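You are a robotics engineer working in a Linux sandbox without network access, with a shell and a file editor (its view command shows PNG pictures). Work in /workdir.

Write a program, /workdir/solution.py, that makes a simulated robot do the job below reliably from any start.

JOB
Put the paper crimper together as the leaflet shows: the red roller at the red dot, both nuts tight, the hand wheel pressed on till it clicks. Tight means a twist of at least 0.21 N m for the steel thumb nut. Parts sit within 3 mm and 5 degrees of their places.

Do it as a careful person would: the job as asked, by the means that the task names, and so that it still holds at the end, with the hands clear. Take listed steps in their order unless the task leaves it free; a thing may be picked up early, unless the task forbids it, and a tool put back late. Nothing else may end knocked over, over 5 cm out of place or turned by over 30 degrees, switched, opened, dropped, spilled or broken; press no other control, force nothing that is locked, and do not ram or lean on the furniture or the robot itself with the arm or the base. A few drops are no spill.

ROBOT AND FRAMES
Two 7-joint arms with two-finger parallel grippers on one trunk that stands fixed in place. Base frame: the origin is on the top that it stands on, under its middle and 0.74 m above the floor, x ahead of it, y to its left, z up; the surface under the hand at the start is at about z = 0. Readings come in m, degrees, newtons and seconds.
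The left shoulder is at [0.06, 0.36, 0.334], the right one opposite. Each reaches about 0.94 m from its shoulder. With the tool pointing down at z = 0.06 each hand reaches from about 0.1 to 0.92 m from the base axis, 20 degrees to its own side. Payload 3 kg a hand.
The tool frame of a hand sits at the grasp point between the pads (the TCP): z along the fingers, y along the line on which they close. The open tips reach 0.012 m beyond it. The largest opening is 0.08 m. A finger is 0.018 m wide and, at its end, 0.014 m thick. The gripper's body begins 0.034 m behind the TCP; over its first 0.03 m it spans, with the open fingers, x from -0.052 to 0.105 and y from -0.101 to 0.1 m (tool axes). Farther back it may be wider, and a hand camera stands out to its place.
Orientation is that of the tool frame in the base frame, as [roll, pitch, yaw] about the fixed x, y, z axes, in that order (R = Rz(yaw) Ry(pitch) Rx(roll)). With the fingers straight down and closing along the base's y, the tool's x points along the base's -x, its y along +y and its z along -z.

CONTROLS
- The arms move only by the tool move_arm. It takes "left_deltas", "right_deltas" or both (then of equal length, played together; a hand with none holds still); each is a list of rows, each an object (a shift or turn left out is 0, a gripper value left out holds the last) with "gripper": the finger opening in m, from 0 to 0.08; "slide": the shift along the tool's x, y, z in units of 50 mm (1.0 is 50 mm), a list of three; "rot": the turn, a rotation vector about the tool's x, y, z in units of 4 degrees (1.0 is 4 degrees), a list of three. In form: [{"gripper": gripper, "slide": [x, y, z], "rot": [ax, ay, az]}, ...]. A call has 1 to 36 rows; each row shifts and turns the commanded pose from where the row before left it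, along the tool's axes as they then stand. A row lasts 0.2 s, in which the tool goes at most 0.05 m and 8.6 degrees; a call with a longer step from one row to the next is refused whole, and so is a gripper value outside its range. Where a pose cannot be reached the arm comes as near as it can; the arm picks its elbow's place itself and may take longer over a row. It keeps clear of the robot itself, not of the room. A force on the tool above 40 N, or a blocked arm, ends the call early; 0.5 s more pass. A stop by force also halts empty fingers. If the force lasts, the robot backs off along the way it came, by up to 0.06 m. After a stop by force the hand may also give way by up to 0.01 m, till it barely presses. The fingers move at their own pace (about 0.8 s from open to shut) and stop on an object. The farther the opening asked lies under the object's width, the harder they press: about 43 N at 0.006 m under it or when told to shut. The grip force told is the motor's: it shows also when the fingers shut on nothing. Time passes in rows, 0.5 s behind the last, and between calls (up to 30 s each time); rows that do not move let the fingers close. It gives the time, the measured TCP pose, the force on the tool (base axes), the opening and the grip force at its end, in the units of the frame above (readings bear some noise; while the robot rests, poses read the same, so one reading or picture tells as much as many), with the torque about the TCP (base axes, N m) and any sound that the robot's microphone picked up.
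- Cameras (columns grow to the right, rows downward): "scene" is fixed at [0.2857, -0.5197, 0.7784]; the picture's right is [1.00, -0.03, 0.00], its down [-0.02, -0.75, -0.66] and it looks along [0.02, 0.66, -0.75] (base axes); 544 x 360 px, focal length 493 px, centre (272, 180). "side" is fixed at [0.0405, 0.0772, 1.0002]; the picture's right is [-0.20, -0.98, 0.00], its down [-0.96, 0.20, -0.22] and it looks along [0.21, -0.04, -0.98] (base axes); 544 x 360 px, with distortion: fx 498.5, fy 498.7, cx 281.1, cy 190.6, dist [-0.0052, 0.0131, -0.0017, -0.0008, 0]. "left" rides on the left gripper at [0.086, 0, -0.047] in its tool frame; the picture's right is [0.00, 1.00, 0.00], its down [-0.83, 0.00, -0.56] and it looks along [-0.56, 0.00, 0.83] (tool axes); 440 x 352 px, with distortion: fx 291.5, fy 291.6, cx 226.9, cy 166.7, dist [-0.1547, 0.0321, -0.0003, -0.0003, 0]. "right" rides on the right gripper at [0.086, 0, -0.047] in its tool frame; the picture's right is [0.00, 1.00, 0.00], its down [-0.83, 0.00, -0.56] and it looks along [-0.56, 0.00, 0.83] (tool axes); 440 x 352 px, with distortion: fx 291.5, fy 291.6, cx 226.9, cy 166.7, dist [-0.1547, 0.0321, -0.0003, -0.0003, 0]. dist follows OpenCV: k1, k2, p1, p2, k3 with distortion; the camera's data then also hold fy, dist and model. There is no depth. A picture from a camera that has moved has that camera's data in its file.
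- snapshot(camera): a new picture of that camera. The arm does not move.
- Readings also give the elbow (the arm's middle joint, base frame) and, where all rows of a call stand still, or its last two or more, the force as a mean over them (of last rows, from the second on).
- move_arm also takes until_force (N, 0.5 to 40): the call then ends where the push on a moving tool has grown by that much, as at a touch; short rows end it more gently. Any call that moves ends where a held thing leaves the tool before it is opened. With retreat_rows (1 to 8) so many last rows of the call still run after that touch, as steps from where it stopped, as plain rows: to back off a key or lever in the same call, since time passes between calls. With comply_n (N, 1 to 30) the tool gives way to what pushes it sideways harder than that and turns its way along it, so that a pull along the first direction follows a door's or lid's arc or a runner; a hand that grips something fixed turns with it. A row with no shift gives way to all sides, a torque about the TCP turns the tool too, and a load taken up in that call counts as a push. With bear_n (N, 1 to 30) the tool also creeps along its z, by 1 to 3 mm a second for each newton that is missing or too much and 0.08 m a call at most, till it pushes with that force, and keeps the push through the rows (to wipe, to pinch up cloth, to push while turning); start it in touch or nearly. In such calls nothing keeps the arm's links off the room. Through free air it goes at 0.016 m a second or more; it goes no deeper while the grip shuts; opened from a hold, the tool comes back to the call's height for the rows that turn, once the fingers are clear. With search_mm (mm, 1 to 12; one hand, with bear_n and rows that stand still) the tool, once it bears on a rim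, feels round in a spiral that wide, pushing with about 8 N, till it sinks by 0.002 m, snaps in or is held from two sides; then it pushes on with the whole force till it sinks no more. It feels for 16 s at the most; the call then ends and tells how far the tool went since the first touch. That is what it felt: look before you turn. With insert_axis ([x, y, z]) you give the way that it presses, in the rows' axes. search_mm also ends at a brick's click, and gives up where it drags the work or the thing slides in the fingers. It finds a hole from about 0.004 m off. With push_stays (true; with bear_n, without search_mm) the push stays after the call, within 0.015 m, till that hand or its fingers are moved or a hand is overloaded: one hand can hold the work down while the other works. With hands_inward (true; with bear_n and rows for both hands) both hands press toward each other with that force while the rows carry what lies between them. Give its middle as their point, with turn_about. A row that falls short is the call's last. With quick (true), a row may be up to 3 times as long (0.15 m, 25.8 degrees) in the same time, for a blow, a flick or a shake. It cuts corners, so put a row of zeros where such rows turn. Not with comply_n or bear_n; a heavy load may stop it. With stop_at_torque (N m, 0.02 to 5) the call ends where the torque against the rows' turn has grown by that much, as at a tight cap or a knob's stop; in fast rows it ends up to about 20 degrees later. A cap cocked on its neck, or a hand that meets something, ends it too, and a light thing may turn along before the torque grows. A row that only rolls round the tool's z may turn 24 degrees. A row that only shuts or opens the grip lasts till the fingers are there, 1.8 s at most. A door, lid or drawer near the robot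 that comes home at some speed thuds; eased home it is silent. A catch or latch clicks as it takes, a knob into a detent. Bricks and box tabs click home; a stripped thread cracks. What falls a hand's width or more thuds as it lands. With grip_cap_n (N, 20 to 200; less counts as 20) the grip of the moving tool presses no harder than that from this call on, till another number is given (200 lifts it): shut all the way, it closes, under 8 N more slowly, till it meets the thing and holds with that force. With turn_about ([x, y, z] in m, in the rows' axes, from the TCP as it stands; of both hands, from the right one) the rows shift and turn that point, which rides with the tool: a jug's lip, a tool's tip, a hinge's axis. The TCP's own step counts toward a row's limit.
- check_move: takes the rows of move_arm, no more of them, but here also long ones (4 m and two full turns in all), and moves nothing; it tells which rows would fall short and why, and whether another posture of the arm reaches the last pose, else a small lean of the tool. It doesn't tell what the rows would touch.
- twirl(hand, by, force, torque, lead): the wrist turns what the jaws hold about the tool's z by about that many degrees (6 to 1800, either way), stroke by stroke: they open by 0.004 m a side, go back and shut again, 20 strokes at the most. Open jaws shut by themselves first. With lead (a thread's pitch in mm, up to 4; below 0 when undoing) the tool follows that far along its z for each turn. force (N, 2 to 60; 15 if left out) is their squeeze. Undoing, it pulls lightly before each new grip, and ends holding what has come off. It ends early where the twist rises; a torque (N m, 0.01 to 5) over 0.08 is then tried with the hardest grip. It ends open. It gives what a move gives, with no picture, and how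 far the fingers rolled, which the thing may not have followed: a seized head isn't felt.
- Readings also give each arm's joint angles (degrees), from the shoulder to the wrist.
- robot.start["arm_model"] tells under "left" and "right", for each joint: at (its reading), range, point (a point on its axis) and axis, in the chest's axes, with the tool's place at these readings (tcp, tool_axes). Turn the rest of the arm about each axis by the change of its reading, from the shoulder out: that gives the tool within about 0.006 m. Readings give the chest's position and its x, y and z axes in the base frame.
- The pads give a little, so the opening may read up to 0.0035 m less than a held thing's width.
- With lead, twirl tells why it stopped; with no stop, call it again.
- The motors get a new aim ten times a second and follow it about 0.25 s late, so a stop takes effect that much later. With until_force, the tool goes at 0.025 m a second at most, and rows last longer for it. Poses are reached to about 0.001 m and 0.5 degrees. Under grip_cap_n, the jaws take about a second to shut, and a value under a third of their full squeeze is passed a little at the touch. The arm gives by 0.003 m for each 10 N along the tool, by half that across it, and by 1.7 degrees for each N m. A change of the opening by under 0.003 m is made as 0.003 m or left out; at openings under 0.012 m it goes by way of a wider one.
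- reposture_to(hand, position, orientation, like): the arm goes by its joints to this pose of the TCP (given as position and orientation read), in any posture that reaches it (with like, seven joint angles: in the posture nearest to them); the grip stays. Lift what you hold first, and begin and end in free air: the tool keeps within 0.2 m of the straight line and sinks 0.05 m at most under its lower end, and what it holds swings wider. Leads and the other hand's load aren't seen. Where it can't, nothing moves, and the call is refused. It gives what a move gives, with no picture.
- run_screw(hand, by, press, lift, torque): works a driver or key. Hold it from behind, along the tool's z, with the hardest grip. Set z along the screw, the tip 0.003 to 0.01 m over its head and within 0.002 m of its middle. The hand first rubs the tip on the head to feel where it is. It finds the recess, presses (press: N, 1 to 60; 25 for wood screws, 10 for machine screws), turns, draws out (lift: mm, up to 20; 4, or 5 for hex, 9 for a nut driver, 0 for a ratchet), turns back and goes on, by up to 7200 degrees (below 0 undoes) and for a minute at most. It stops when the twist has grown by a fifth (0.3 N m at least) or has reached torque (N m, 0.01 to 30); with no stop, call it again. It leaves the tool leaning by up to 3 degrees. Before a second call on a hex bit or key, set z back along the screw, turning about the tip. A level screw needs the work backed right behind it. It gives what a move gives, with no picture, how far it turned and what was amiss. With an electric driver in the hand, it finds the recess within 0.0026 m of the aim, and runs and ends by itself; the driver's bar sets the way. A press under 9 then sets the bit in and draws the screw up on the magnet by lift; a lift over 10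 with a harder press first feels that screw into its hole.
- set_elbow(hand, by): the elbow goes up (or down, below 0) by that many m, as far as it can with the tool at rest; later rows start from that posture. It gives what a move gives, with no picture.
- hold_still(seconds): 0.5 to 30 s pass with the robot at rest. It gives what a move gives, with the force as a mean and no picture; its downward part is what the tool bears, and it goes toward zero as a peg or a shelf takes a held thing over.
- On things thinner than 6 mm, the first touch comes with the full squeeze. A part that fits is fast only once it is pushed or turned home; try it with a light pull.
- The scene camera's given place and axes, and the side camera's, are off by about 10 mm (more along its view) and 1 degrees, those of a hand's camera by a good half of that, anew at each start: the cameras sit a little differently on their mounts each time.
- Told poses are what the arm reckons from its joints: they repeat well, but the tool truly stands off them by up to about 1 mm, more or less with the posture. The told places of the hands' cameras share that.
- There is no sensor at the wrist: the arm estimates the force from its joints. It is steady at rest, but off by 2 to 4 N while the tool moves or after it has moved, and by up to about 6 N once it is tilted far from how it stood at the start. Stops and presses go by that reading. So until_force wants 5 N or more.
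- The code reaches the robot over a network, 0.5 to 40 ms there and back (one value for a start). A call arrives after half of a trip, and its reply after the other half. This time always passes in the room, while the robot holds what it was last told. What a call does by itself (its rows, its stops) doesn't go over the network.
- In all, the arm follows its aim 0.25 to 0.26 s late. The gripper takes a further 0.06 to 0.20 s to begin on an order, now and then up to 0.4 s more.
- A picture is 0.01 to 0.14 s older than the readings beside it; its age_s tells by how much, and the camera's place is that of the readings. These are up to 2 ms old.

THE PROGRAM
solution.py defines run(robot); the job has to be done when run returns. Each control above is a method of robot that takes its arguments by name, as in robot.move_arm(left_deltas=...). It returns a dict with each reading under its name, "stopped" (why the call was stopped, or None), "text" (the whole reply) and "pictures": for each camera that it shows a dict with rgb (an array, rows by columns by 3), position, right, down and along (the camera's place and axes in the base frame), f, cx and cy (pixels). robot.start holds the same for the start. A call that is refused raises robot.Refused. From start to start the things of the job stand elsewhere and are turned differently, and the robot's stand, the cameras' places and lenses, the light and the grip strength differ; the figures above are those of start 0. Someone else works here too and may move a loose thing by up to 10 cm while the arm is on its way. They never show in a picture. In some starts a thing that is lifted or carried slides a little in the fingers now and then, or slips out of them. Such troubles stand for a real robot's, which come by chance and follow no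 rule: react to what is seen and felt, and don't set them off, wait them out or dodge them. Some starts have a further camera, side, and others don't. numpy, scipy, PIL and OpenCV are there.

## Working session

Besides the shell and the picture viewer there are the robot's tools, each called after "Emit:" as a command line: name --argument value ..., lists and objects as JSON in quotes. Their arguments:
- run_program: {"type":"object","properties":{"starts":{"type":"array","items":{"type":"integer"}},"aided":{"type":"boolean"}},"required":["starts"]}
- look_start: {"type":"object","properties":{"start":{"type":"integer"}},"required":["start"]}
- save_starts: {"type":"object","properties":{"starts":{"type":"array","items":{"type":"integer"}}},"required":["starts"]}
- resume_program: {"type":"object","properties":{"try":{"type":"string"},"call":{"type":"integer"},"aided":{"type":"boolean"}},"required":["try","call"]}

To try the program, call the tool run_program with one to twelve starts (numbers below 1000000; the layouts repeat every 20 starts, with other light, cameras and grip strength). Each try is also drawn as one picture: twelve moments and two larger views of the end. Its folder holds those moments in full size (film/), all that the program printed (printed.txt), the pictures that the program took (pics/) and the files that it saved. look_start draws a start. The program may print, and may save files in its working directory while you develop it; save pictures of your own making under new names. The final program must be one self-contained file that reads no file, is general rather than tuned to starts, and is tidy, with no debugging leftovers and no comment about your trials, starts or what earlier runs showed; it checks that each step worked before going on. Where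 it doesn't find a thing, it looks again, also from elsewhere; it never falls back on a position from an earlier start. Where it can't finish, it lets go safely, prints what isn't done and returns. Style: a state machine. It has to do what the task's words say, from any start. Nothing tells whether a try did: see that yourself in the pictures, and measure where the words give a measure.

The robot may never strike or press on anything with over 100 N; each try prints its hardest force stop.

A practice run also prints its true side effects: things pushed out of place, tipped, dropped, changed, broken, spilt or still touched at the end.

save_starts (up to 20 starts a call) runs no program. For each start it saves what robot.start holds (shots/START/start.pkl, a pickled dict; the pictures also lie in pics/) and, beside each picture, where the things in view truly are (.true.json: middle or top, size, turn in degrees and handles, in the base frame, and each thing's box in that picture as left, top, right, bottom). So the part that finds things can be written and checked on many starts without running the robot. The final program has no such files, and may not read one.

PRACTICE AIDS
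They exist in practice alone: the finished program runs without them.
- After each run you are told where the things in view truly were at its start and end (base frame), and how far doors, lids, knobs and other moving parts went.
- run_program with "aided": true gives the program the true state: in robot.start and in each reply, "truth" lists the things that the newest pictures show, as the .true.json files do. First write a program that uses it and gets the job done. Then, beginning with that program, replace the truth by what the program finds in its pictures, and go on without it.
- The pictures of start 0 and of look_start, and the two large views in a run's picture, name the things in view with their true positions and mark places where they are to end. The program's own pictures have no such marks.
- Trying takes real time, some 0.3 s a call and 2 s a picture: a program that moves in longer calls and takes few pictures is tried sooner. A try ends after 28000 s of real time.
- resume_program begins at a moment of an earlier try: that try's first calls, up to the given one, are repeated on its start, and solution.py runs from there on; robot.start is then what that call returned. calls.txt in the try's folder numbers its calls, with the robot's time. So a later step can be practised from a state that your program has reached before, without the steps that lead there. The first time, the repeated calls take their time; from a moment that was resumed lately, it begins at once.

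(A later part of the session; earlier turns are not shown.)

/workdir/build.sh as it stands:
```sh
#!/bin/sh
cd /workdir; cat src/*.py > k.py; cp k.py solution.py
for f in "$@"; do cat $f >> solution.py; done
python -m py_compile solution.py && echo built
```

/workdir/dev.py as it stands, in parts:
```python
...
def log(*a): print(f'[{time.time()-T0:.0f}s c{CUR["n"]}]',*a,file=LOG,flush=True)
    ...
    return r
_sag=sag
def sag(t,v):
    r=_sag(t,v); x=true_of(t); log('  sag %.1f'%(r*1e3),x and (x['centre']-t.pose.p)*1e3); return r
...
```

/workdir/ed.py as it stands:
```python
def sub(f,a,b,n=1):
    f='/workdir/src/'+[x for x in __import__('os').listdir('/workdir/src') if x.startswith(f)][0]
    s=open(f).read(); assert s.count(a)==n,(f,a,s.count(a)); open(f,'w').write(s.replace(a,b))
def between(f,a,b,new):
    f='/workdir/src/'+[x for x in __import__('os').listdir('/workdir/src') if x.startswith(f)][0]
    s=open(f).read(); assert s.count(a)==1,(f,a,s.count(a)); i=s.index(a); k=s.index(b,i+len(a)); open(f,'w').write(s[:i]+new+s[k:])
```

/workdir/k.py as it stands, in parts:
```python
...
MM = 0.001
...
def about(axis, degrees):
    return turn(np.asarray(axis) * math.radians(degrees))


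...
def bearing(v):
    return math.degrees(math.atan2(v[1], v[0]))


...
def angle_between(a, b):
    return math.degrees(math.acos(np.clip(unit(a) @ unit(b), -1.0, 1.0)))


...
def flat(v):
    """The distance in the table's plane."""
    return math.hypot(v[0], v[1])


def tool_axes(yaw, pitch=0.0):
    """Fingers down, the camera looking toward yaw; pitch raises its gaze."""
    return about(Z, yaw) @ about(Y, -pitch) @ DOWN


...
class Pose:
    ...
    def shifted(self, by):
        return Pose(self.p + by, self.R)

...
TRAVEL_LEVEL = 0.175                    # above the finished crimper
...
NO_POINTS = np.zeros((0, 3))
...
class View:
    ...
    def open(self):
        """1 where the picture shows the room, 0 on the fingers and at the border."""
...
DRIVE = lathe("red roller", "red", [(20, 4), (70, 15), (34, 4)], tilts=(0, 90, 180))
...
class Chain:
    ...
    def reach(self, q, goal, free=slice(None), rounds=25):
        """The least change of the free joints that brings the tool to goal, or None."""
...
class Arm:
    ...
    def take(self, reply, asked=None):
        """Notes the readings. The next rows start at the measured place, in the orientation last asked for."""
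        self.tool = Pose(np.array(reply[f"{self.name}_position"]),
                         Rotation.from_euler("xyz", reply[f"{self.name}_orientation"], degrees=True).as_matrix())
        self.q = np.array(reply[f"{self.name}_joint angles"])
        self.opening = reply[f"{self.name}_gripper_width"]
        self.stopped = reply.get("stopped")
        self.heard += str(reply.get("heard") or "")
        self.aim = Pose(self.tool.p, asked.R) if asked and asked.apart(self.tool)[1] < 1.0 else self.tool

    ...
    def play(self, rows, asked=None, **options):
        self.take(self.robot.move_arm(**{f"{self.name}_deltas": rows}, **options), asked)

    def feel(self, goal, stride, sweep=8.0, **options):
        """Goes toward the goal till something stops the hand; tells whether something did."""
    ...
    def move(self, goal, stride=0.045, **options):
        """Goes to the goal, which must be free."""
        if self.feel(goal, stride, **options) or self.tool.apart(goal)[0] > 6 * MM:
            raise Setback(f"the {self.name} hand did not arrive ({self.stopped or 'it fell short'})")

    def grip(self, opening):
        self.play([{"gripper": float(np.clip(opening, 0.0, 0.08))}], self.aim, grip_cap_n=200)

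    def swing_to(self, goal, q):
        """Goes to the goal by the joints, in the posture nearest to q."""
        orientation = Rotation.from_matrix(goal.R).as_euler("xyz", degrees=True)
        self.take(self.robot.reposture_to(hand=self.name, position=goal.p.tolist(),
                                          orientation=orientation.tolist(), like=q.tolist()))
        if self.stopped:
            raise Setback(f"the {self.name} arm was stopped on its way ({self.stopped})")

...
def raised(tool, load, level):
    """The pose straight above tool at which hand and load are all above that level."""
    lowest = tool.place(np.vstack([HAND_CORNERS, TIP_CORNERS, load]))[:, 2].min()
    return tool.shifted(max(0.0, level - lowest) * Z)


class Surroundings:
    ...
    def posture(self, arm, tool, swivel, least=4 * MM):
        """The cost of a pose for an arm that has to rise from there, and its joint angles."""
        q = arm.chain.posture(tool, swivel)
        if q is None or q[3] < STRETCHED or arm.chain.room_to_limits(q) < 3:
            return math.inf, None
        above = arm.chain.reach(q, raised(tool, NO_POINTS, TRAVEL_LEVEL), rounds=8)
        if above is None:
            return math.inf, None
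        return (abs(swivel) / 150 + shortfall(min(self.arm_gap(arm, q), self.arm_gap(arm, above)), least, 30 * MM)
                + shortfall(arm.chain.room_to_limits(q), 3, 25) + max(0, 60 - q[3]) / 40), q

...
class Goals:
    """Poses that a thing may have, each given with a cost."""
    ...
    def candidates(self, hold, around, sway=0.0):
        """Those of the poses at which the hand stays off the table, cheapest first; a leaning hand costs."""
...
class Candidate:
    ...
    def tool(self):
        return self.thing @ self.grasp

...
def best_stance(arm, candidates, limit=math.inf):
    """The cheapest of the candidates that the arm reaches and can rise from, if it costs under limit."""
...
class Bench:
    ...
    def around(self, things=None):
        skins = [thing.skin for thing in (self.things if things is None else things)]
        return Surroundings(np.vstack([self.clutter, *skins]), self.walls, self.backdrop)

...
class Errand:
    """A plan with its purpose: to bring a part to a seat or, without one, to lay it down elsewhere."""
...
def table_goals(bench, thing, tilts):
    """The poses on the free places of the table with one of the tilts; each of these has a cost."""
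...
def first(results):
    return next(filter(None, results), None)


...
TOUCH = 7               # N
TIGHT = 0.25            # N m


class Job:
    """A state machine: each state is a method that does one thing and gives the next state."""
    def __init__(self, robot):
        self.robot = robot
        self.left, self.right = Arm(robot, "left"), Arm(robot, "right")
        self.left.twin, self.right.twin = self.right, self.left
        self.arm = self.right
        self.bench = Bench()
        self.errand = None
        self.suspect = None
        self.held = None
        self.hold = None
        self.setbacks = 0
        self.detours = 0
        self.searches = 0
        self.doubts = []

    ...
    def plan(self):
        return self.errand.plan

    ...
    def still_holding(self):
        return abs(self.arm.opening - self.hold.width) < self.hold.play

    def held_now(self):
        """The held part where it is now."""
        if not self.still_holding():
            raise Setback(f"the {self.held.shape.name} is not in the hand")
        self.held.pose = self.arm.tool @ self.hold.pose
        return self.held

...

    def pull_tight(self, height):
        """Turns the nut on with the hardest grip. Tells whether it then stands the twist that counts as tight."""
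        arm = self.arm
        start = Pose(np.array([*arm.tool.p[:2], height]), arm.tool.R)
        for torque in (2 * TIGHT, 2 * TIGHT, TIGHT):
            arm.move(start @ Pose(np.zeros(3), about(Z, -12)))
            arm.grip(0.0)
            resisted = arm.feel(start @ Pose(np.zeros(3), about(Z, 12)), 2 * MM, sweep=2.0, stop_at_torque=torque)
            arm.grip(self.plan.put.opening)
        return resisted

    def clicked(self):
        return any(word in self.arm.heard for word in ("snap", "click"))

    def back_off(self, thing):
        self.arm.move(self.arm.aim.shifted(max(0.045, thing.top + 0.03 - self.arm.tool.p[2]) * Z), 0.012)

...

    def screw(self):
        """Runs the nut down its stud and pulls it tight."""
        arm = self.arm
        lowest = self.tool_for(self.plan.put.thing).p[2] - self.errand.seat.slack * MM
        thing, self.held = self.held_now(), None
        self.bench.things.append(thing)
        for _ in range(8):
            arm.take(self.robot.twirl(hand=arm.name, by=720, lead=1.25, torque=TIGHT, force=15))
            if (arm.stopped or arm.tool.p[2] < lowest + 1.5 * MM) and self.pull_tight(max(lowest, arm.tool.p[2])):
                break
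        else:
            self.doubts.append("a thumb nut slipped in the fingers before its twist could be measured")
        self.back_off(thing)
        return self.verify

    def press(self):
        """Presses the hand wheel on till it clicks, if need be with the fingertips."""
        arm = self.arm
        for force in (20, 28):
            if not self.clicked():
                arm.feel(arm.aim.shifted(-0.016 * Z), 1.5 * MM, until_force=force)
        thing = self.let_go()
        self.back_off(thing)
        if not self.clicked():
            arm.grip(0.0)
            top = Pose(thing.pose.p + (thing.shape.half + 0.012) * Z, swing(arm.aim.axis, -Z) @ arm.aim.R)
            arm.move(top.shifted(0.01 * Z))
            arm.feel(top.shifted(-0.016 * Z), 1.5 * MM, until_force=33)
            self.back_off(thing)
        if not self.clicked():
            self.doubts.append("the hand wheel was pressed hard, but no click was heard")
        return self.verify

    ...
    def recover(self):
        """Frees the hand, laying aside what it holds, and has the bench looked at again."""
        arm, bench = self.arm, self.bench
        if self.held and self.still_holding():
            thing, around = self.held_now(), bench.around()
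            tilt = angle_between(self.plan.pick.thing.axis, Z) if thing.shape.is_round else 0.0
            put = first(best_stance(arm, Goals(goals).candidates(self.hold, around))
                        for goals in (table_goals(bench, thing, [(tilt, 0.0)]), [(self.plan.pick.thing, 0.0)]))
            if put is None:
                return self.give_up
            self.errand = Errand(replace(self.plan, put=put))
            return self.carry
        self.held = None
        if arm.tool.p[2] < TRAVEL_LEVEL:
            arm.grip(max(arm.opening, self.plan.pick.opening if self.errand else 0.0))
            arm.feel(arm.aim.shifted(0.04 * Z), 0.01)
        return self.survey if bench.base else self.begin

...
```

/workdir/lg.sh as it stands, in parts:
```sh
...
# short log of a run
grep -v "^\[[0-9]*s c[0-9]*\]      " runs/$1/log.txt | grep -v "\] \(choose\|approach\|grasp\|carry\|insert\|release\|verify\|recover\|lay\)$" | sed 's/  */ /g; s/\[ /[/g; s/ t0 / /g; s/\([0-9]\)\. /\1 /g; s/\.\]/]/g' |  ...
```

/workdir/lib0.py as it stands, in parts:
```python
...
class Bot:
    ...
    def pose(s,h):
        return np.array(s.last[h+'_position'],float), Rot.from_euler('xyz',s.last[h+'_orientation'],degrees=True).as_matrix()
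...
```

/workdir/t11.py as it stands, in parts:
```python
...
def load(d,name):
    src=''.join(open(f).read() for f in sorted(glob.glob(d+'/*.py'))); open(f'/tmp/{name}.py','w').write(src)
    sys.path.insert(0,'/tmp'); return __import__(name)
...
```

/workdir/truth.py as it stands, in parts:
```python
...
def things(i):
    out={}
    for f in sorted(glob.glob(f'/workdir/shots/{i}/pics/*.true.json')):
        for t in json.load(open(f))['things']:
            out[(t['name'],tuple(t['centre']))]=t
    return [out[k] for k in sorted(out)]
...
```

```bash
cd /workdir && python - <<'E'
from ed import *
between('80','    def pull_tight(self, height):','    def clicked(self):','''    def pull(self, middle, stroke):
        """Turns the nut on with the hardest grip. Gives the twist that it then stands, as felt in letting go."""
        arm = self.arm
        arm.move(Pose(middle.p, middle.R @ about(Z, -stroke / 2)))
        arm.grip(0.0)
        arm.feel(Pose(middle.p, middle.R @ about(Z, stroke / 2)), 2 * MM, sweep=3.0)
        strained = arm.moment
        arm.grip(self.plan.put.opening)
        return (strained - arm.moment)[2]

    def pull_tight(self, middle):
        """Pulls at the nut till it has twice stood the twist that counts as tight. Tells whether it has."""
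        held = itertools.accumulate(int(self.pull(middle, stroke) > 1.15 * TIGHT) for stroke in (33, 26, 40) * 2)
        return 2 in held

''')
between('80','    def screw(self):','    def press(self):','''    def screw(self):
        """Runs the nut down its stud and pulls it tight."""
        arm, thing = self.arm, self.held_now()
        seated = arm.aim.shifted((self.bench.seated(self.errand.seat).pose.p - thing.pose.p) * Z)
        self.held = None
        self.bench.things.append(thing)
        for _ in range(7):
            turns = max(0.0, (arm.tool.p - seated.p)[2] / THREAD) + 1.1
            arm.twirl(min(turns, 2.0), THREAD, 1.4 * TIGHT)
            if (arm.stopped or turns < 2.0) and self.pull_tight(seated):
                break
        else:
            self.doubts.append("a thumb nut slipped in the fingers before it stood the twist asked for")
        self.back_off(thing)
        return self.verify

''')
sub('80','TIGHT = 0.25            # N m\n','TIGHT = 0.21            # N m\nTHREAD = 1.25 * MM      # the pitch of the studs\n')
sub('45','''        self.opening = reply[f"{self.name}_gripper_width"]
''','''        self.opening = reply[f"{self.name}_gripper_width"]
        self.moment = np.array(reply[f"{self.name}_moment"])
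''')
sub('45','''    def swing_to(self''','''    def twirl(self, turns, pitch, torque):
        self.take(self.robot.twirl(hand=self.name, by=360 * turns, lead=pitch / MM, torque=torque))

    def swing_to(self''')
sub('50','''        above = arm.chain.reach(q, raised(tool, NO_POINTS, TRAVEL_LEVEL), rounds=8)
''','''        rise = np.clip(TRAVEL_LEVEL + 2 * DRIVE.half - tool.p[2], 0.0, TRAVEL_LEVEL)
        above = arm.chain.reach(q, tool.shifted(rise * Z), rounds=8)
''')
between('80','''        if self.held and self.still_holding():
            thing, around''','''        self.held = None
        if arm.tool''','''        if self.held and self.still_holding():
            thing, pick = self.held_now(), self.plan.pick
            if flat(arm.tool.p - pick.tool.p) < 0.01:
                arm.failed.append(pick.tool)
                self.errand = Errand(replace(self.plan, put=pick))
                return self.lay
            tilt = angle_between(pick.thing.axis, Z) if thing.shape.is_round else 0.0
            put = first(best_stance(arm, Goals(goals).candidates(self.hold, bench.around()))
                        for goals in (table_goals(bench, thing, [(tilt, 0.0)]), [(pick.thing, 0.0)]))
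            if put is None:
                return self.give_up
            self.errand = Errand(replace(self.plan, put=put))
            return self.carry
''')
s=open('dev.py').read()
s=s.replace("_sag=sag\n","_pull=Job.pull\ndef pull(self,m,s):\n    r=_pull(self,m,s); log('  twist %.2f'%r,s,'yaw %.1f'%bearing(-self.arm.tool.R[:,0])); return r\nJob.pull=pull\n_sag=sag\n")
open('dev.py','w').write(s)
E
./build.sh dev.py
```

```text
built
```

Emit:
run_program --starts '[13,18,8,6]' --aided true

```text
start 13: the program ran to its end; ended at 1127 s after 416 calls; force stops 1, the hardest at 40 N; side effects: none; picture: runs/029_start13/film.png
truly, at the start (base frame, m): brass bush middle [0.261, 0.245, 0.026], turned -126.0 degrees; brass bush middle [0.36, 0.375, 0.008], turned 134.0 degrees; spacer sleeve middle [0.461, 0.367, 0.066], turned -100.0 degrees; idle roller middle [0.391, 0.315, 0.061], turned -154.0 degrees; brass bush middle [0.224, 0.112, 0.008], turned -31.0 degrees; brass bush middle [0.337, -0.16, 0.008], turned -20.0 degrees; spacer sleeve middle [0.501, -0.13, 0.066], turned -89.0 degrees; drive roller middle [0.512, 0.026, 0.062], turned 166.0 degrees; bearing plate middle [0.28, 0.038, 0.005], turned 130.0 degrees; steel thumb nut middle [0.265, 0.251, 0.009], turned -150.0 degrees; steel thumb nut middle [0.314, -0.104, 0.009], turned 113.0 degrees; hand wheel middle [0.491, 0.122, 0.014], turned 124.0 degrees; parts block middle [0.425, 0.342, 0.022], turned -100.0 degrees; paper crimper leaflet middle [0.648, 0.133, 0.133], turned -91.0 degrees; parts block middle [0.469, -0.1, 0.022], turned -89.0 degrees; brass thumb nut middle [0.508, -0.28, 0.009], turned 90.0 degrees
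truly, at the end (base frame, m): brass bush middle [0.408, 0.109, 0.019], turned -66.0 degrees; brass bush middle [0.409, 0.14, 0.109], turned 14.0 degrees; spacer sleeve middle [0.409, 0.191, 0.058], turned 50.0 degrees; idle roller middle [0.408, 0.14, 0.062], turned -83.0 degrees; brass bush middle [0.409, 0.11, 0.109], turned 11.0 degrees; brass bush middle [0.408, 0.14, 0.019], turned -138.0 degrees; spacer sleeve middle [0.408, 0.059, 0.058], turned -39.0 degrees; drive roller middle [0.408, 0.109, 0.069], turned 166.0 degrees; bearing plate middle [0.409, 0.125, 0.103], turned 90.0 degrees; steel thumb nut middle [0.408, 0.191, 0.117], turned -176.0 degrees; steel thumb nut middle [0.408, 0.059, 0.117], turned 80.0 degrees; hand wheel middle [0.408, 0.109, 0.133], turned -46.0 degrees
lower bush: in place
lower bush: in place
red roller: in place
idle roller: in place
sleeve: in place
sleeve: in place
plate: in place
upper bush: in place
upper bush: in place
thumb nut: in place
thumb nut: in place
hand wheel: in place
The crimper is put together.
Not confirmed: a thumb nut slipped in the fingers before it stood the twist asked for.

start 18: the program ran to its end; ended at 1132 s after 396 calls; force stops 0; side effects: none; picture: runs/029_start18/film.png
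truly, at the start (base frame, m): brass bush middle [0.289, 0.275, 0.008], turned -116.0 degrees; brass bush middle [0.497, 0.214, 0.008], turned 10.0 degrees; spacer sleeve middle [0.483, 0.342, 0.066], turned -87.0 degrees; idle roller middle [0.414, 0.206, 0.055], turned 110.0 degrees; brass bush middle [0.365, 0.02, 0.008], turned -20.0 degrees; brass bush middle [0.382, -0.036, 0.008], turned 86.0 degrees; spacer sleeve middle [0.471, -0.19, 0.066], turned -99.0 degrees; drive roller middle [0.44, -0.014, 0.062], turned -60.0 degrees; bearing plate middle [0.281, 0.126, 0.005], turned -76.0 degrees; steel thumb nut middle [0.344, 0.249, 0.009], turned -143.0 degrees; steel thumb nut middle [0.337, -0.056, 0.009], turned 22.0 degrees; hand wheel middle [0.48, 0.077, 0.014], turned -93.0 degrees; paper crimper leaflet middle [0.643, 0.111, 0.133], turned -88.0 degrees; parts block middle [0.445, -0.155, 0.022], turned -99.0 degrees; heart tile middle [0.378, -0.283, 0.013], turned -86.0 degrees; brass thumb nut middle [0.508, -0.33, 0.009], turned 90.0 degrees
truly, at the end (base frame, m): brass bush middle [0.408, 0.059, 0.019], turned -75.0 degrees; brass bush middle [0.409, 0.059, 0.109], turned 53.0 degrees; spacer sleeve middle [0.408, 0.141, 0.058], turned 83.0 degrees; idle roller middle [0.408, 0.09, 0.062], turned 180.0 degrees; brass bush middle [0.408, 0.09, 0.019], turned 100.0 degrees; brass bush middle [0.408, 0.09, 0.109], turned -114.0 degrees; spacer sleeve middle [0.408, 0.009, 0.058], turned -49.0 degrees; drive roller middle [0.408, 0.059, 0.069], turned -60.0 degrees; bearing plate middle [0.408, 0.075, 0.103], turned -90.0 degrees; steel thumb nut middle [0.408, 0.141, 0.117], turned 121.0 degrees; steel thumb nut middle [0.408, 0.009, 0.117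], turned -20.0 degrees; hand wheel middle [0.408, 0.059, 0.133], turned 87.0 degrees
lower bush: in place
lower bush: in place
red roller: in place
idle roller: in place
sleeve: in place
sleeve: in place
plate: in place
upper bush: in place
upper bush: in place
thumb nut: in place
thumb nut: in place
hand wheel: in place
The crimper is put together.
Not confirmed: a thumb nut slipped in the fingers before it stood the twist asked for.

start 8: the program ran to its end; ended at 1449 s after 561 calls; force stops 0; side effects: none; picture: runs/029_start8/film.png
truly, at the start (base frame, m): brass bush middle [0.244, 0.315, 0.008], turned -178.0 degrees; brass bush middle [0.464, 0.102, 0.008], turned 26.0 degrees; spacer sleeve middle [0.461, 0.447, 0.066], turned -86.0 degrees; idle roller middle [0.377, 0.322, 0.055], turned -77.0 degrees; brass bush middle [0.299, -0.063, 0.008], turned -12.0 degrees; brass bush middle [0.327, -0.009, 0.008], turned 12.0 degrees; spacer sleeve middle [0.468, -0.103, 0.066], turned -96.0 degrees; drive roller middle [0.473, 0.032, 0.062], turned 44.0 degrees; bearing plate middle [0.226, 0.12, 0.005], turned -122.0 degrees; steel thumb nut middle [0.317, 0.428, 0.009], turned -171.0 degrees; steel thumb nut middle [0.317, -0.083, 0.009], turned 19.0 degrees; hand wheel middle [0.488, 0.187, 0.014], turned -79.0 degrees; paper crimper leaflet middle [0.645, 0.179, 0.133], turned -92.0 degrees; parts block middle [0.44, -0.068, 0.022], turned -96.0 degrees; parts block middle [0.432, 0.414, 0.022], turned -86.0 degrees; heart tile middle [0.378, -0.183, 0.013], turned -86.0 degrees
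truly, at the end (base frame, m): brass bush middle [0.408, 0.191, 0.109], turned -39.0 degrees; brass bush middle [0.408, 0.16, 0.109], turned -73.0 degrees; spacer sleeve middle [0.408, 0.241, 0.058], turned -56.0 degrees; idle roller middle [0.408, 0.19, 0.062], turned -7.0 degrees; brass bush middle [0.408, 0.19, 0.019], turned 118.0 degrees; brass bush middle [0.408, 0.16, 0.019], turned 83.0 degrees; spacer sleeve middle [0.408, 0.109, 0.058], turned -47.0 degrees; drive roller middle [0.408, 0.16, 0.069], turned 43.0 degrees; bearing plate middle [0.408, 0.175, 0.103], turned -90.0 degrees; steel thumb nut middle [0.408, 0.241, 0.117], turned -93.0 degrees; steel thumb nut middle [0.408, 0.109, 0.117], turned -16.0 degrees; hand wheel middle [0.408, 0.16, 0.133], turned 110.0 degrees
lower bush: in place
lower bush: in place
red roller: in place
idle roller: in place
sleeve: in place
sleeve: in place
grasp: the fingers met something beside the bush
plate: in place
approach: the bush is no longer where it was
upper bush: in place
upper bush: in place
thumb nut: in place
inspect: no nut shows where one was expected
thumb nut: in place
hand wheel: in place
The crimper is put together.
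Not confirmed: a thumb nut slipped in the fingers before it stood the twist asked for.

start 6: the program ran to its end; ended at 1334 s after 681 calls; force stops 1, the hardest at 40 N; side effects: none; picture: runs/029_start6/film.png
truly, at the start (base frame, m): brass bush middle [0.339, 0.073, 0.026], turned -96.0 degrees; brass bush middle [0.325, 0.216, 0.008], turned 31.0 degrees; spacer sleeve middle [0.42, 0.324, 0.066], turned -87.0 degrees; idle roller middle [0.493, 0.354, 0.055], turned -18.0 degrees; brass bush middle [0.202, -0.097, 0.008], turned -28.0 degrees; brass bush middle [0.328, 0.013, 0.026], turned -115.0 degrees; spacer sleeve middle [0.335, -0.202, 0.066], turned -89.0 degrees; drive roller middle [0.397, 0.003, 0.062], turned -90.0 degrees; bearing plate middle [0.17, 0.092, 0.005], turned 33.0 degrees; steel thumb nut middle [0.197, 0.24, 0.009], turned -135.0 degrees; steel thumb nut middle [0.314, -0.061, 0.009], turned -125.0 degrees; hand wheel middle [0.421, 0.17, 0.014], turned -165.0 degrees; paper crimper leaflet middle [0.582, 0.067, 0.133], turned -88.0 degrees; parts block middle [0.391, 0.291, 0.022], turned -87.0 degrees; parts block middle [0.304, -0.171, 0.022], turned -89.0 degrees
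truly, at the end (base frame, m): brass bush middle [0.359, 0.06, 0.109], turned 131.0 degrees; brass bush middle [0.358, 0.091, 0.109], turned -105.0 degrees; spacer sleeve middle [0.358, 0.141, 0.058], turned -137.0 degrees; idle roller middle [0.358, 0.09, 0.062], turned 42.0 degrees; brass bush middle [0.358, 0.091, 0.019], turned -148.0 degrees; brass bush middle [0.359, 0.059, 0.019], turned 166.0 degrees; spacer sleeve middle [0.358, 0.009, 0.058], turned 40.0 degrees; drive roller middle [0.359, 0.06, 0.069], turned -89.0 degrees; bearing plate middle [0.359, 0.075, 0.103], turned -90.0 degrees; steel thumb nut middle [0.197, 0.24, 0.009], turned -135.0 degrees; steel thumb nut middle [0.358, 0.009, 0.117], turned 168.0 degrees; hand wheel middle [0.421, 0.17, 0.014], turned -165.0 degrees
carry: the right arm was stopped on its way (stopped (right hand): the held thing left the tool; the commanded pose is now the measured one)
lower bush: in place
lower bush: in place
red roller: in place
idle roller: in place
sleeve: in place
sleeve: in place
plate: in place
upper bush: in place
approach: the left arm cannot get down there
carry: the right hand did not arrive (it fell short)
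carry: the right arm was stopped on its way (stopped (right hand): the held thing left the tool; the commanded pose is now the measured one)
upper bush: in place
grasp: the right hand did not arrive (stopped in row 7 (right hand): the held thing left the tool; the commanded pose is now the measured one)
thumb nut: in place
approach: the right arm finds no clear way
survey: the right arm finds no clear way
survey: the right arm finds no clear way
survey: the right arm finds no clear way
survey: the right arm finds no clear way
survey: the right arm finds no clear way
survey: the right arm finds no clear way
survey: the right arm finds no clear way
survey: the right arm finds no clear way
Not done: thumb nut, hand wheel.
Not confirmed: a thumb nut slipped in the fingers before it stood the twist asked for.
```

```bash
cd /workdir; for r in 13 18 8 6; do echo == $r; grep -E "twist|twirl|screw|crack" runs/029_start$r/log.txt | sed 's/\[[0-9]*s c//; s/  */ /g; s/w4.*0.294}//; s/the twist at the wrist rose to the torque asked for/STOP/; s/twirl r .*\( [0-9.]*\)\] *w.*}/tw\1/; s/yaw.*//; s/twist//' | cut -c1-40 | sed 's/^[0-9]*\] //' | tr '\n' ';'; echo; done
```

```text
== 13
screw;twirl l [409. 59.3 128.2]  720.0;twirl l [408.9 59.5 124.2]  720.0;twirl l [408.7 59.2 122. ]  511.0; 0.00 33 ; -0.02 26 ; 0.19 40 ; -0.06 33 ; 0.07 26 ; 0.10 40 ;twirl l [408.7 59.3 127.2]  482.0; 0.02 33 ; 0.13 26 ; 0.01 40 ; 0.12 33 ; 0.12 26 ; -0.09 40 ;twirl l [408.6 58.8 125.7]  453.0; -0.02 33 ; 0.01 26 ; -0.03 40 ; 0.06 33 ; 0.21 26 ; 0.00 40 ;twirl l [410.5 60.1 123.8] w27.6 F ; 0.08 33 ; 0.00 26 ; 0.02 40 ; 0.00 33 ; 0.19 26 ; 0.05 40 ;twirl l [408.8 59.5 124.2]  STOP 33; 0.04 33 ; 0.22 26 ; -0.06 40 ; 0.10 33 ; 0.09 26 ; -0.08 40 ;screw;twirl r [407.7 190.8 127.6]  720.0;twirl r [408. 191.1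 124.6]  720.0;twirl r [408.1 190.9 121.3]  713.0; 0.31 33 ; 0.25 26 ;
== 18
screw;twirl r [408.3 9.4 128.8]  720.0;twirl r [408. 9.2 127.2]  720.0;twirl r [408.6 9.2 123.7]  720.0;twirl r [408.3 8.9 123.7]  425.0; 0.13 33 ; 0.10 26 ; -0.01 40 ; 0.09 33 ; 0.17 26 ; 0.01 40 ;twirl r [407.8 9.4 123.2]  STOP 429; 0.15 33 ; 0.13 26 ; 0.08 40 ; 0.08 33 ; 0.13 26 ; 0.07 40 ;twirl r [408.2 9.4 124.6]  396.0; 0.13 33 ; 0.22 26 ; 0.17 40 ; 0.24 33 ; 0.28 26 ; 0.08 40 ;twirl r [407.9 8.7 126.6]  425.0; 0.17 33 ; 0.18 26 ; 0.24 40 ; 0.26 33 ; 0.21 26 ; 0.24 40 ;screw;twirl r [408. 141.2 129. ]  720.0;twirl r [407.8 141.6 126.8]  720.0;twirl r [408. 141.4 124. ]  720.0;twirl r [408.8 141.7 123.3]  396.0; 0.36 33 ; 0.17 26 ; 0.24 40 ; 0.32 33 ;
== 8
screw;twirl r [407.9 109.2 129.8]  720.0;twirl r [407.8 109.1 126.9]  720.0;twirl r [408.6 109. 125.4]  720.0;twirl r [408.1 109.4 124.3]  STOP 6; 0.02 33 ; -0.01 26 ; -0.09 40 ; 0.05 33 ; 0.00 26 ; -0.07 40 ;twirl r [409.5 110.6 125.7]  511.0; 0.03 33 ; 0.05 26 ; 0.05 40 ; 0.08 33 ; 0.10 26 ; 0.01 40 ;twirl r [407.7 109.6 123. ]  396.0; 0.03 33 ; 0.21 26 ; 0.08 40 ; 0.13 33 ; 0.11 26 ; 0.13 40 ;twirl r [408.2 109.9 123.7]  396.0; -0.02 33 ; 0.21 26 ; 0.01 40 ; 0.13 33 ; 0.16 26 ; 0.12 40 ;screw;twirl r [407.7 241.1 129.9]  720.0;twirl r [407.8 241. 126.9]  720.0;twirl r [408.7 241. 124.6]  720.0;twirl r [408.7 241.4 123.2]  398.0; 0.13 33 ; -0.04 26 ; 0.29 40 ; 0.17 33 ; -0.04 26 ; 0.38 40 ;
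== 6
screw;twirl r [358.2 9.3 128.2]  720.0;twirl r [358.3 9.3 125.8]  720.0;twirl r [358.3 9.3 122.4]  720.0;twirl r [356.2 10.6 122.6]  396.0; 0.01 33 ; -0.07 26 ; -0.04 40 ; 0.04 33 ; 0.10 26 ; -0.05 40 ;twirl r [358.1 9.6 124.3]  STOP 246; -0.01 33 ; 0.16 26 ; 0.04 40 ; 0.12 33 ; 0.11 26 ; 0.04 40 ;tw 122.7 the force on the tool pass; 0.09 33 ; 0.16 26 ; 0.07 40 ; 0.12 33 ; 0.11 26 ; 0.09 40 ;twirl r [357.8 8.8 124.1]  453.0; -0.06 33 ; -0.06 26 ; -0.03 40 ; -0.10 33 ; -0.03 26 ; -0.13 40 ;
```

```bash
cd /workdir && grep -B6 -A6 -E "above 40|40 N" runs/029_start13/log.txt runs/029_start6/log.txt | cut -c1-230 | sed 's/runs.029_//'; grep -E "SETBACK|GONE" -B3 runs/029_start8/log.txt | cut -c1-200
```

```text
start13/log.txt-[578s c307]   twist 0.21 26 yaw -13.0
start13/log.txt-[578s c308]      move_ l [409.5  58.3 124.4] w41.1 F [-0.5, 0.7, -0.9]    
start13/log.txt-[579s c309]      move_ l [408.5  59.2 123.9] w27.2 F [-1.0, 0.8, -0.9]    
start13/log.txt-[583s c310]      move_ l [409.5  59.1 123.9] w26.7 F [0.0, 4.3, -0.7]    
start13/log.txt-[584s c311]      move_ l [409.5  59.1 123.9] w41.7 F [0.0, 0.0, -1.4]    
start13/log.txt-[584s c311]   twist 0.00 40 yaw -20.0
start13/log.txt:[594s c312]      twirl l [410.5  60.1 123.8] w27.6 F [0.2, 0.7, -0.8] {'torque': 0.294} the force on the tool passed its limit at 40 N (the readings are from after the stop); the commanded pose is n  116.0
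start13/log.txt-[599s c313]      move_ l [407.4  58.9 124.1] w26.7 F [-3.1, 1.7, 0.5]    
start13/log.txt-[600s c314]      move_ l [407.4  58.9 124.1] w26.7 F [-3.2, 2.1, 0.5]    
start13/log.txt-[602s c315]      move_ l [407.4  59.8 124.1] w26.7 F [-6.2, 2.5, 1.0]    
start13/log.txt-[603s c316]      move_ l [407.4  59.9 124.1] w41.7 F [1.1, 0.6, -1.1]    
start13/log.txt-[603s c316]   twist 0.08 33 yaw -15.9
start13/log.txt-[603s c317]      move_ l [410.9  58.7 123.9] w41.7 F [0.3, 0.6, -0.2]    
--
start6/log.txt-[773s c621]   twist 0.11 26 yaw -12.9
start6/log.txt-[773s c622]      move_ r [356.6   9.6 123. ] w41.5 F [0.9, -2.5, 0.9]    
start6/log.txt-[774s c623]      move_ r [357.   9. 123.] w27.5 F [0.3, -2.2, 1.2]    
start6/log.txt-[778s c624]      move_ r [357.5   9.4 123. ] w27.2 F [0.5, 0.0, 1.5]    
start6/log.txt-[778s c625]      move_ r [357.5   9.4 123. ] w41.1 F [0.0, -1.1, 1.5]    
start6/log.txt-[778s c625]   twist 0.04 40 yaw -20.2
start6/log.txt:[787s c626]      twirl r [357.8   9.5 122.7] w27.5 F [0.8, 0.8, -1.3] {'torque': 0.294} the force on the tool passed its limit at 40 N (the readings are from after the stop); the commanded pose is n  34.0
start6/log.txt-[791s c627]      move_ r [358.2   9.2 123.4] w27.5 F [1.4, -1.0, -0.9]    
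start6/log.txt-[792s c628]      move_ r [358.2   9.2 123.4] w27.5 F [1.9, -1.2, -0.9]    
start6/log.txt-[796s c629]      move_ r [357.1   9.4 123.4] w27.2 F [3.4, 0.9, 1.5]    
start6/log.txt-[797s c630]      move_ r [357.1   9.4 123.4] w41.1 F [0.8, -0.5, 1.5]    
start6/log.txt-[797s c630]   twist 0.09 33 yaw -16.6
start6/log.txt-[797s c631]      move_ r [356.9   9.7 123.4] w41.1 F [0.4, -0.3, 0.4]    
[193s c161] grasp
[193s c162]      move_ l [463.4 102.9  30.7] w35.0 F [1.1, 0.5, 1.0]    
[194s c163]      move_ l [463.5 102.8  29.2] w35.0 F [0.1, 0.9, 1.7] {'until_force': 10} row 3 (left hand): the force on the tool changed by as much as was asked; the commanded pose now li  
[194s c163]   SETBACK the fingers met something beside the bush
--
[269s c233]      repos r [286.2   9.9 186.7] w53.9 F [-0.1, 0.0, -0.9]    
[269s c234]      move_ r [286.2   9.9 186.7] w34.8 F [-0.1, -0.1, -0.9]    
[271s c237]      move_ r [286.    9.2  67.6] w34.8 F [-0.2, 0.4, -0.4]    
[272s c238]   GONE bush[286.    9.5   8. ] t0 s0.64 ([0.231, 0.044, 0.008], 0)
[272s c238]   SETBACK the bush is no longer where it was
--
[282s c256]      move_ r [ 419.6 -119.4  330.3] w79.6 F [0.3, -0.3, 0.4]    
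[284s c258]      move_ r [419.8 120.3 329.1] w79.6 F [1.1, 0.0, -0.3]    
[285s c260]      move_ r [379.3 119.3 330. ] w79.6 F [0.3, -0.3, 0.6]    
[287s c261]   GONE nut[ 380.8 -169.7   12.9] t51 s0.38 ([0.317, -0.083, 0.009], 0)
--
[767s c466]      move_ r [269.1 107.3 187.1] w41.1 F [0.8, 0.2, -1.3]    
[767s c467]      repos r [247.6 100.9 187.4] w41.1 F [0.5, 1.0, -1.4]    
[768s c469]      move_ r [246.7 101.   97.8] w41.1 F [0.0, 0.0, -0.9]    
[770s c470]   SETBACK no nut shows where one was expected
```

```bash
cd /workdir && cat > /tmp/exp.py <<'E'

def run(robot):
    import pickle
    np.set_printoptions(precision=2, suppress=True, linewidth=200)
    s0=pickle.load(open('/workdir/shots/0/start.pkl','rb')); robot.start=dict(s0,**robot.hold_still(seconds=0.5))
    j=Job(robot); arm=j.right
    def nut():
        r=robot.snapshot(camera='right'); c=[x for x in r['truth'] if x['name']=='steel thumb nut' and .1<x['centre'][2]<1]
        return c[0]['yaw']
    yaw=lambda:bearing(-arm.tool.R[:,0])
    arm.take(robot.twirl(hand='right',by=690,lead=1.25,torque=0.25,force=15)); print('twirl',arm.tool.p*1e3,'%.1f'%yaw(),arm.stopped,nut())
    P=np.array([.408,.059,.1235]); at=lambda a:Pose(P,tool_axes(a))
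    a=30; arm.move(at(a))
    for k in range(14):
        arm.grip(0.0); m0=arm.moment[2]; w=arm.opening
        a-=6; arm.feel(at(a),.002,sweep=3); m1=arm.moment[2]; y1=yaw(); w1=arm.opening
        arm.grip(.036); print(a,'w %.1f %.1f'%(w*1e3,w1*1e3),'m %.2f %.2f %.2f twist %.2f'%(m0,m1,arm.moment[2],m1-arm.moment[2]),'back %.1f'%(y1-yaw()),nut())
    for sweep in (3,3,8,8,8,20,20,20):
        arm.move(at(20)); arm.grip(0.0)
        rows=arm.rows(at(-20),1,sweep)
        for r in rows: r['slide']=[0,0,0]; r['rot'][:2]=[0,0]
        arm.play(rows); m1=arm.moment[2]; y1=yaw(); w1=arm.opening
        arm.grip(.036); print('sweep',sweep,'w %.1f'%(w1*1e3),'twist %.2f'%(m1-arm.moment[2]),'back %.1f'%(y1-yaw()),nut(),arm.heard)
    for tq in (.2,.3,.4,.5,.6,.8):
        arm.move(at(20)); arm.grip(0.0)
        rows=arm.rows(at(-20),1,4)
        for r in rows: r['slide']=[0,0,0]; r['rot'][:2]=[0,0]
        arm.play(rows,stop_at_torque=tq); print('stop',tq,(arm.stopped or '')[:40],'%.1f'%yaw(),end=' ')
        arm.grip(.036); print(nut())
    for k in range(4):
        arm.move(at(-20)); arm.grip(0.0)
        arm.play(arm.rows(at(-14),1,3)); m1=arm.moment[2]; y1=yaw()
        arm.grip(.036); print('undo twist %.2f'%(m1-arm.moment[2]),'back %.1f'%(y1-yaw()),nut())
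E
./build.sh /tmp/exp.py
```

```text
built
```

Emit:
resume_program --try "027_start1" --call 245 --aided true

```text
start 1: the program ran to its end; ended at 716 s after 150 calls; force stops 0; side effects: none; picture: runs/030_start1/film.png
truly, at the start (base frame, m): brass bush middle [0.378, -0.003, 0.008], turned -138.0 degrees; brass bush middle [0.281, 0.294, 0.026], turned -114.0 degrees; spacer sleeve middle [0.429, 0.414, 0.066], turned -63.0 degrees; idle roller middle [0.353, 0.253, 0.055], turned -15.0 degrees; brass bush middle [0.313, 0.08, 0.008], turned 52.0 degrees; brass bush middle [0.466, 0.127, 0.008], turned 35.0 degrees; spacer sleeve middle [0.486, -0.125, 0.066], turned -91.0 degrees; drive roller middle [0.505, 0.08, 0.062], turned 88.0 degrees; bearing plate middle [0.18, -0.016, 0.005], turned -29.0 degrees; steel thumb nut middle [0.279, 0.287, 0.009], turned 23.0 degrees; steel thumb nut middle [0.341, -0.057, 0.009], turned 97.0 degrees; hand wheel middle [0.495, 0.191, 0.014], turned -9.0 degrees; parts block middle [0.415, 0.372, 0.022], turned -63.0 degrees; parts block middle [0.455, -0.094, 0.022], turned -91.0 degrees; paper crimper leaflet middle [0.642, 0.167, 0.133], turned -91.0 degrees; brass thumb nut middle [0.508, -0.28, 0.009], turned 90.0 degrees
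truly, at the end (base frame, m): brass bush middle [0.409, 0.141, 0.109], turned -118.0 degrees; spacer sleeve middle [0.408, 0.191, 0.058], turned 86.0 degrees; idle roller middle [0.409, 0.141, 0.062], turned 65.0 degrees; brass bush middle [0.408, 0.11, 0.109], turned 92.0 degrees; brass bush middle [0.408, 0.141, 0.019], turned 160.0 degrees; spacer sleeve middle [0.408, 0.059, 0.058], turned -40.0 degrees; drive roller middle [0.408, 0.11, 0.069], turned 88.0 degrees; bearing plate middle [0.408, 0.125, 0.103], turned -90.0 degrees; steel thumb nut middle [0.279, 0.287, 0.009], turned 23.0 degrees; steel thumb nut middle [0.408, 0.059, 0.117], turned 64.0 degrees; hand wheel middle [0.495, 0.191, 0.014], turned -9.0 degrees; parts block middle [0.455, -0.094, 0.022], turned -91.0 degrees; paper crimper leaflet middle [0.642, 0.167, 0.133], turned -91.0 degrees; parts block middle [0.415, 0.372, 0.022], turned -63.0 degrees; letter n tile middle [0.378, -0.29, 0.013], turned -93.0 degrees
twirl [408.1  58.4 123. ] 29.1 None 133.0
24 w 26.7 26.7 m -0.08 -0.11 -0.02 twist -0.09 back 0.0 128.0
18 w 26.7 26.7 m -0.04 0.07 0.10 twist -0.03 back 0.0 122.0
12 w 26.7 26.7 m 0.08 -0.06 -0.09 twist 0.03 back 0.0 116.0
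6 w 26.7 26.7 m -0.09 -0.09 -0.06 twist -0.03 back 0.0 110.0
0 w 26.7 26.7 m -0.07 -0.11 -0.12 twist 0.01 back 0.5 104.0
-6 w 26.7 26.7 m -0.11 0.00 -0.05 twist 0.05 back 0.0 98.0
-12 w 26.7 26.7 m -0.05 0.05 0.01 twist 0.04 back 0.5 92.0
-18 w 26.7 26.7 m 0.01 0.24 0.07 twist 0.17 back 0.1 87.0
-24 w 26.7 26.7 m 0.06 0.22 0.06 twist 0.16 back 0.5 81.0
-30 w 26.7 26.7 m 0.04 0.30 0.00 twist 0.30 back 0.5 76.0
-36 w 26.7 26.7 m 0.01 0.42 0.00 twist 0.42 back 0.6 72.0
-42 w 26.7 27.0 m 0.10 0.39 0.12 twist 0.27 back 0.4 71.0
-48 w 27.0 27.3 m 0.17 0.15 0.03 twist 0.12 back 0.0 71.0
-54 w 27.3 27.2 m 0.01 0.20 0.01 twist 0.19 back 0.1 71.0
sweep 3 w 27.4 twist 0.27 back 0.0 70.0 
sweep 3 w 27.4 twist 0.28 back 0.3 70.0 
sweep 8 w 27.4 twist 0.24 back 0.0 69.0 
sweep 8 w 27.4 twist 0.23 back 0.6 69.0 
sweep 8 w 27.3 twist 0.21 back 0.0 69.0 
sweep 20 w 27.4 twist 0.18 back 0.5 67.0 
sweep 20 w 27.4 twist 0.24 back 0.6 66.0 
sweep 20 w 27.3 twist 0.35 back 0.1 66.0 
stop 0.2 stopped in row 2 (right hand): the torqu 19.2 66.0
stop 0.3 stopped in row 2 (right hand): the torqu 19.4 66.0
stop 0.4 stopped in row 2 (right hand): the torqu 19.0 66.0
stop 0.5  -19.4 65.0
stop 0.6 stopped in row 10 (right hand): the torq -11.0 65.0
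stop 0.8  -19.4 64.0
undo twist 0.04 back -0.2 64.0
undo twist -0.03 back -0.3 64.0
undo twist -0.05 back -0.2 64.0
undo twist -0.03 back -0.3 64.0
```

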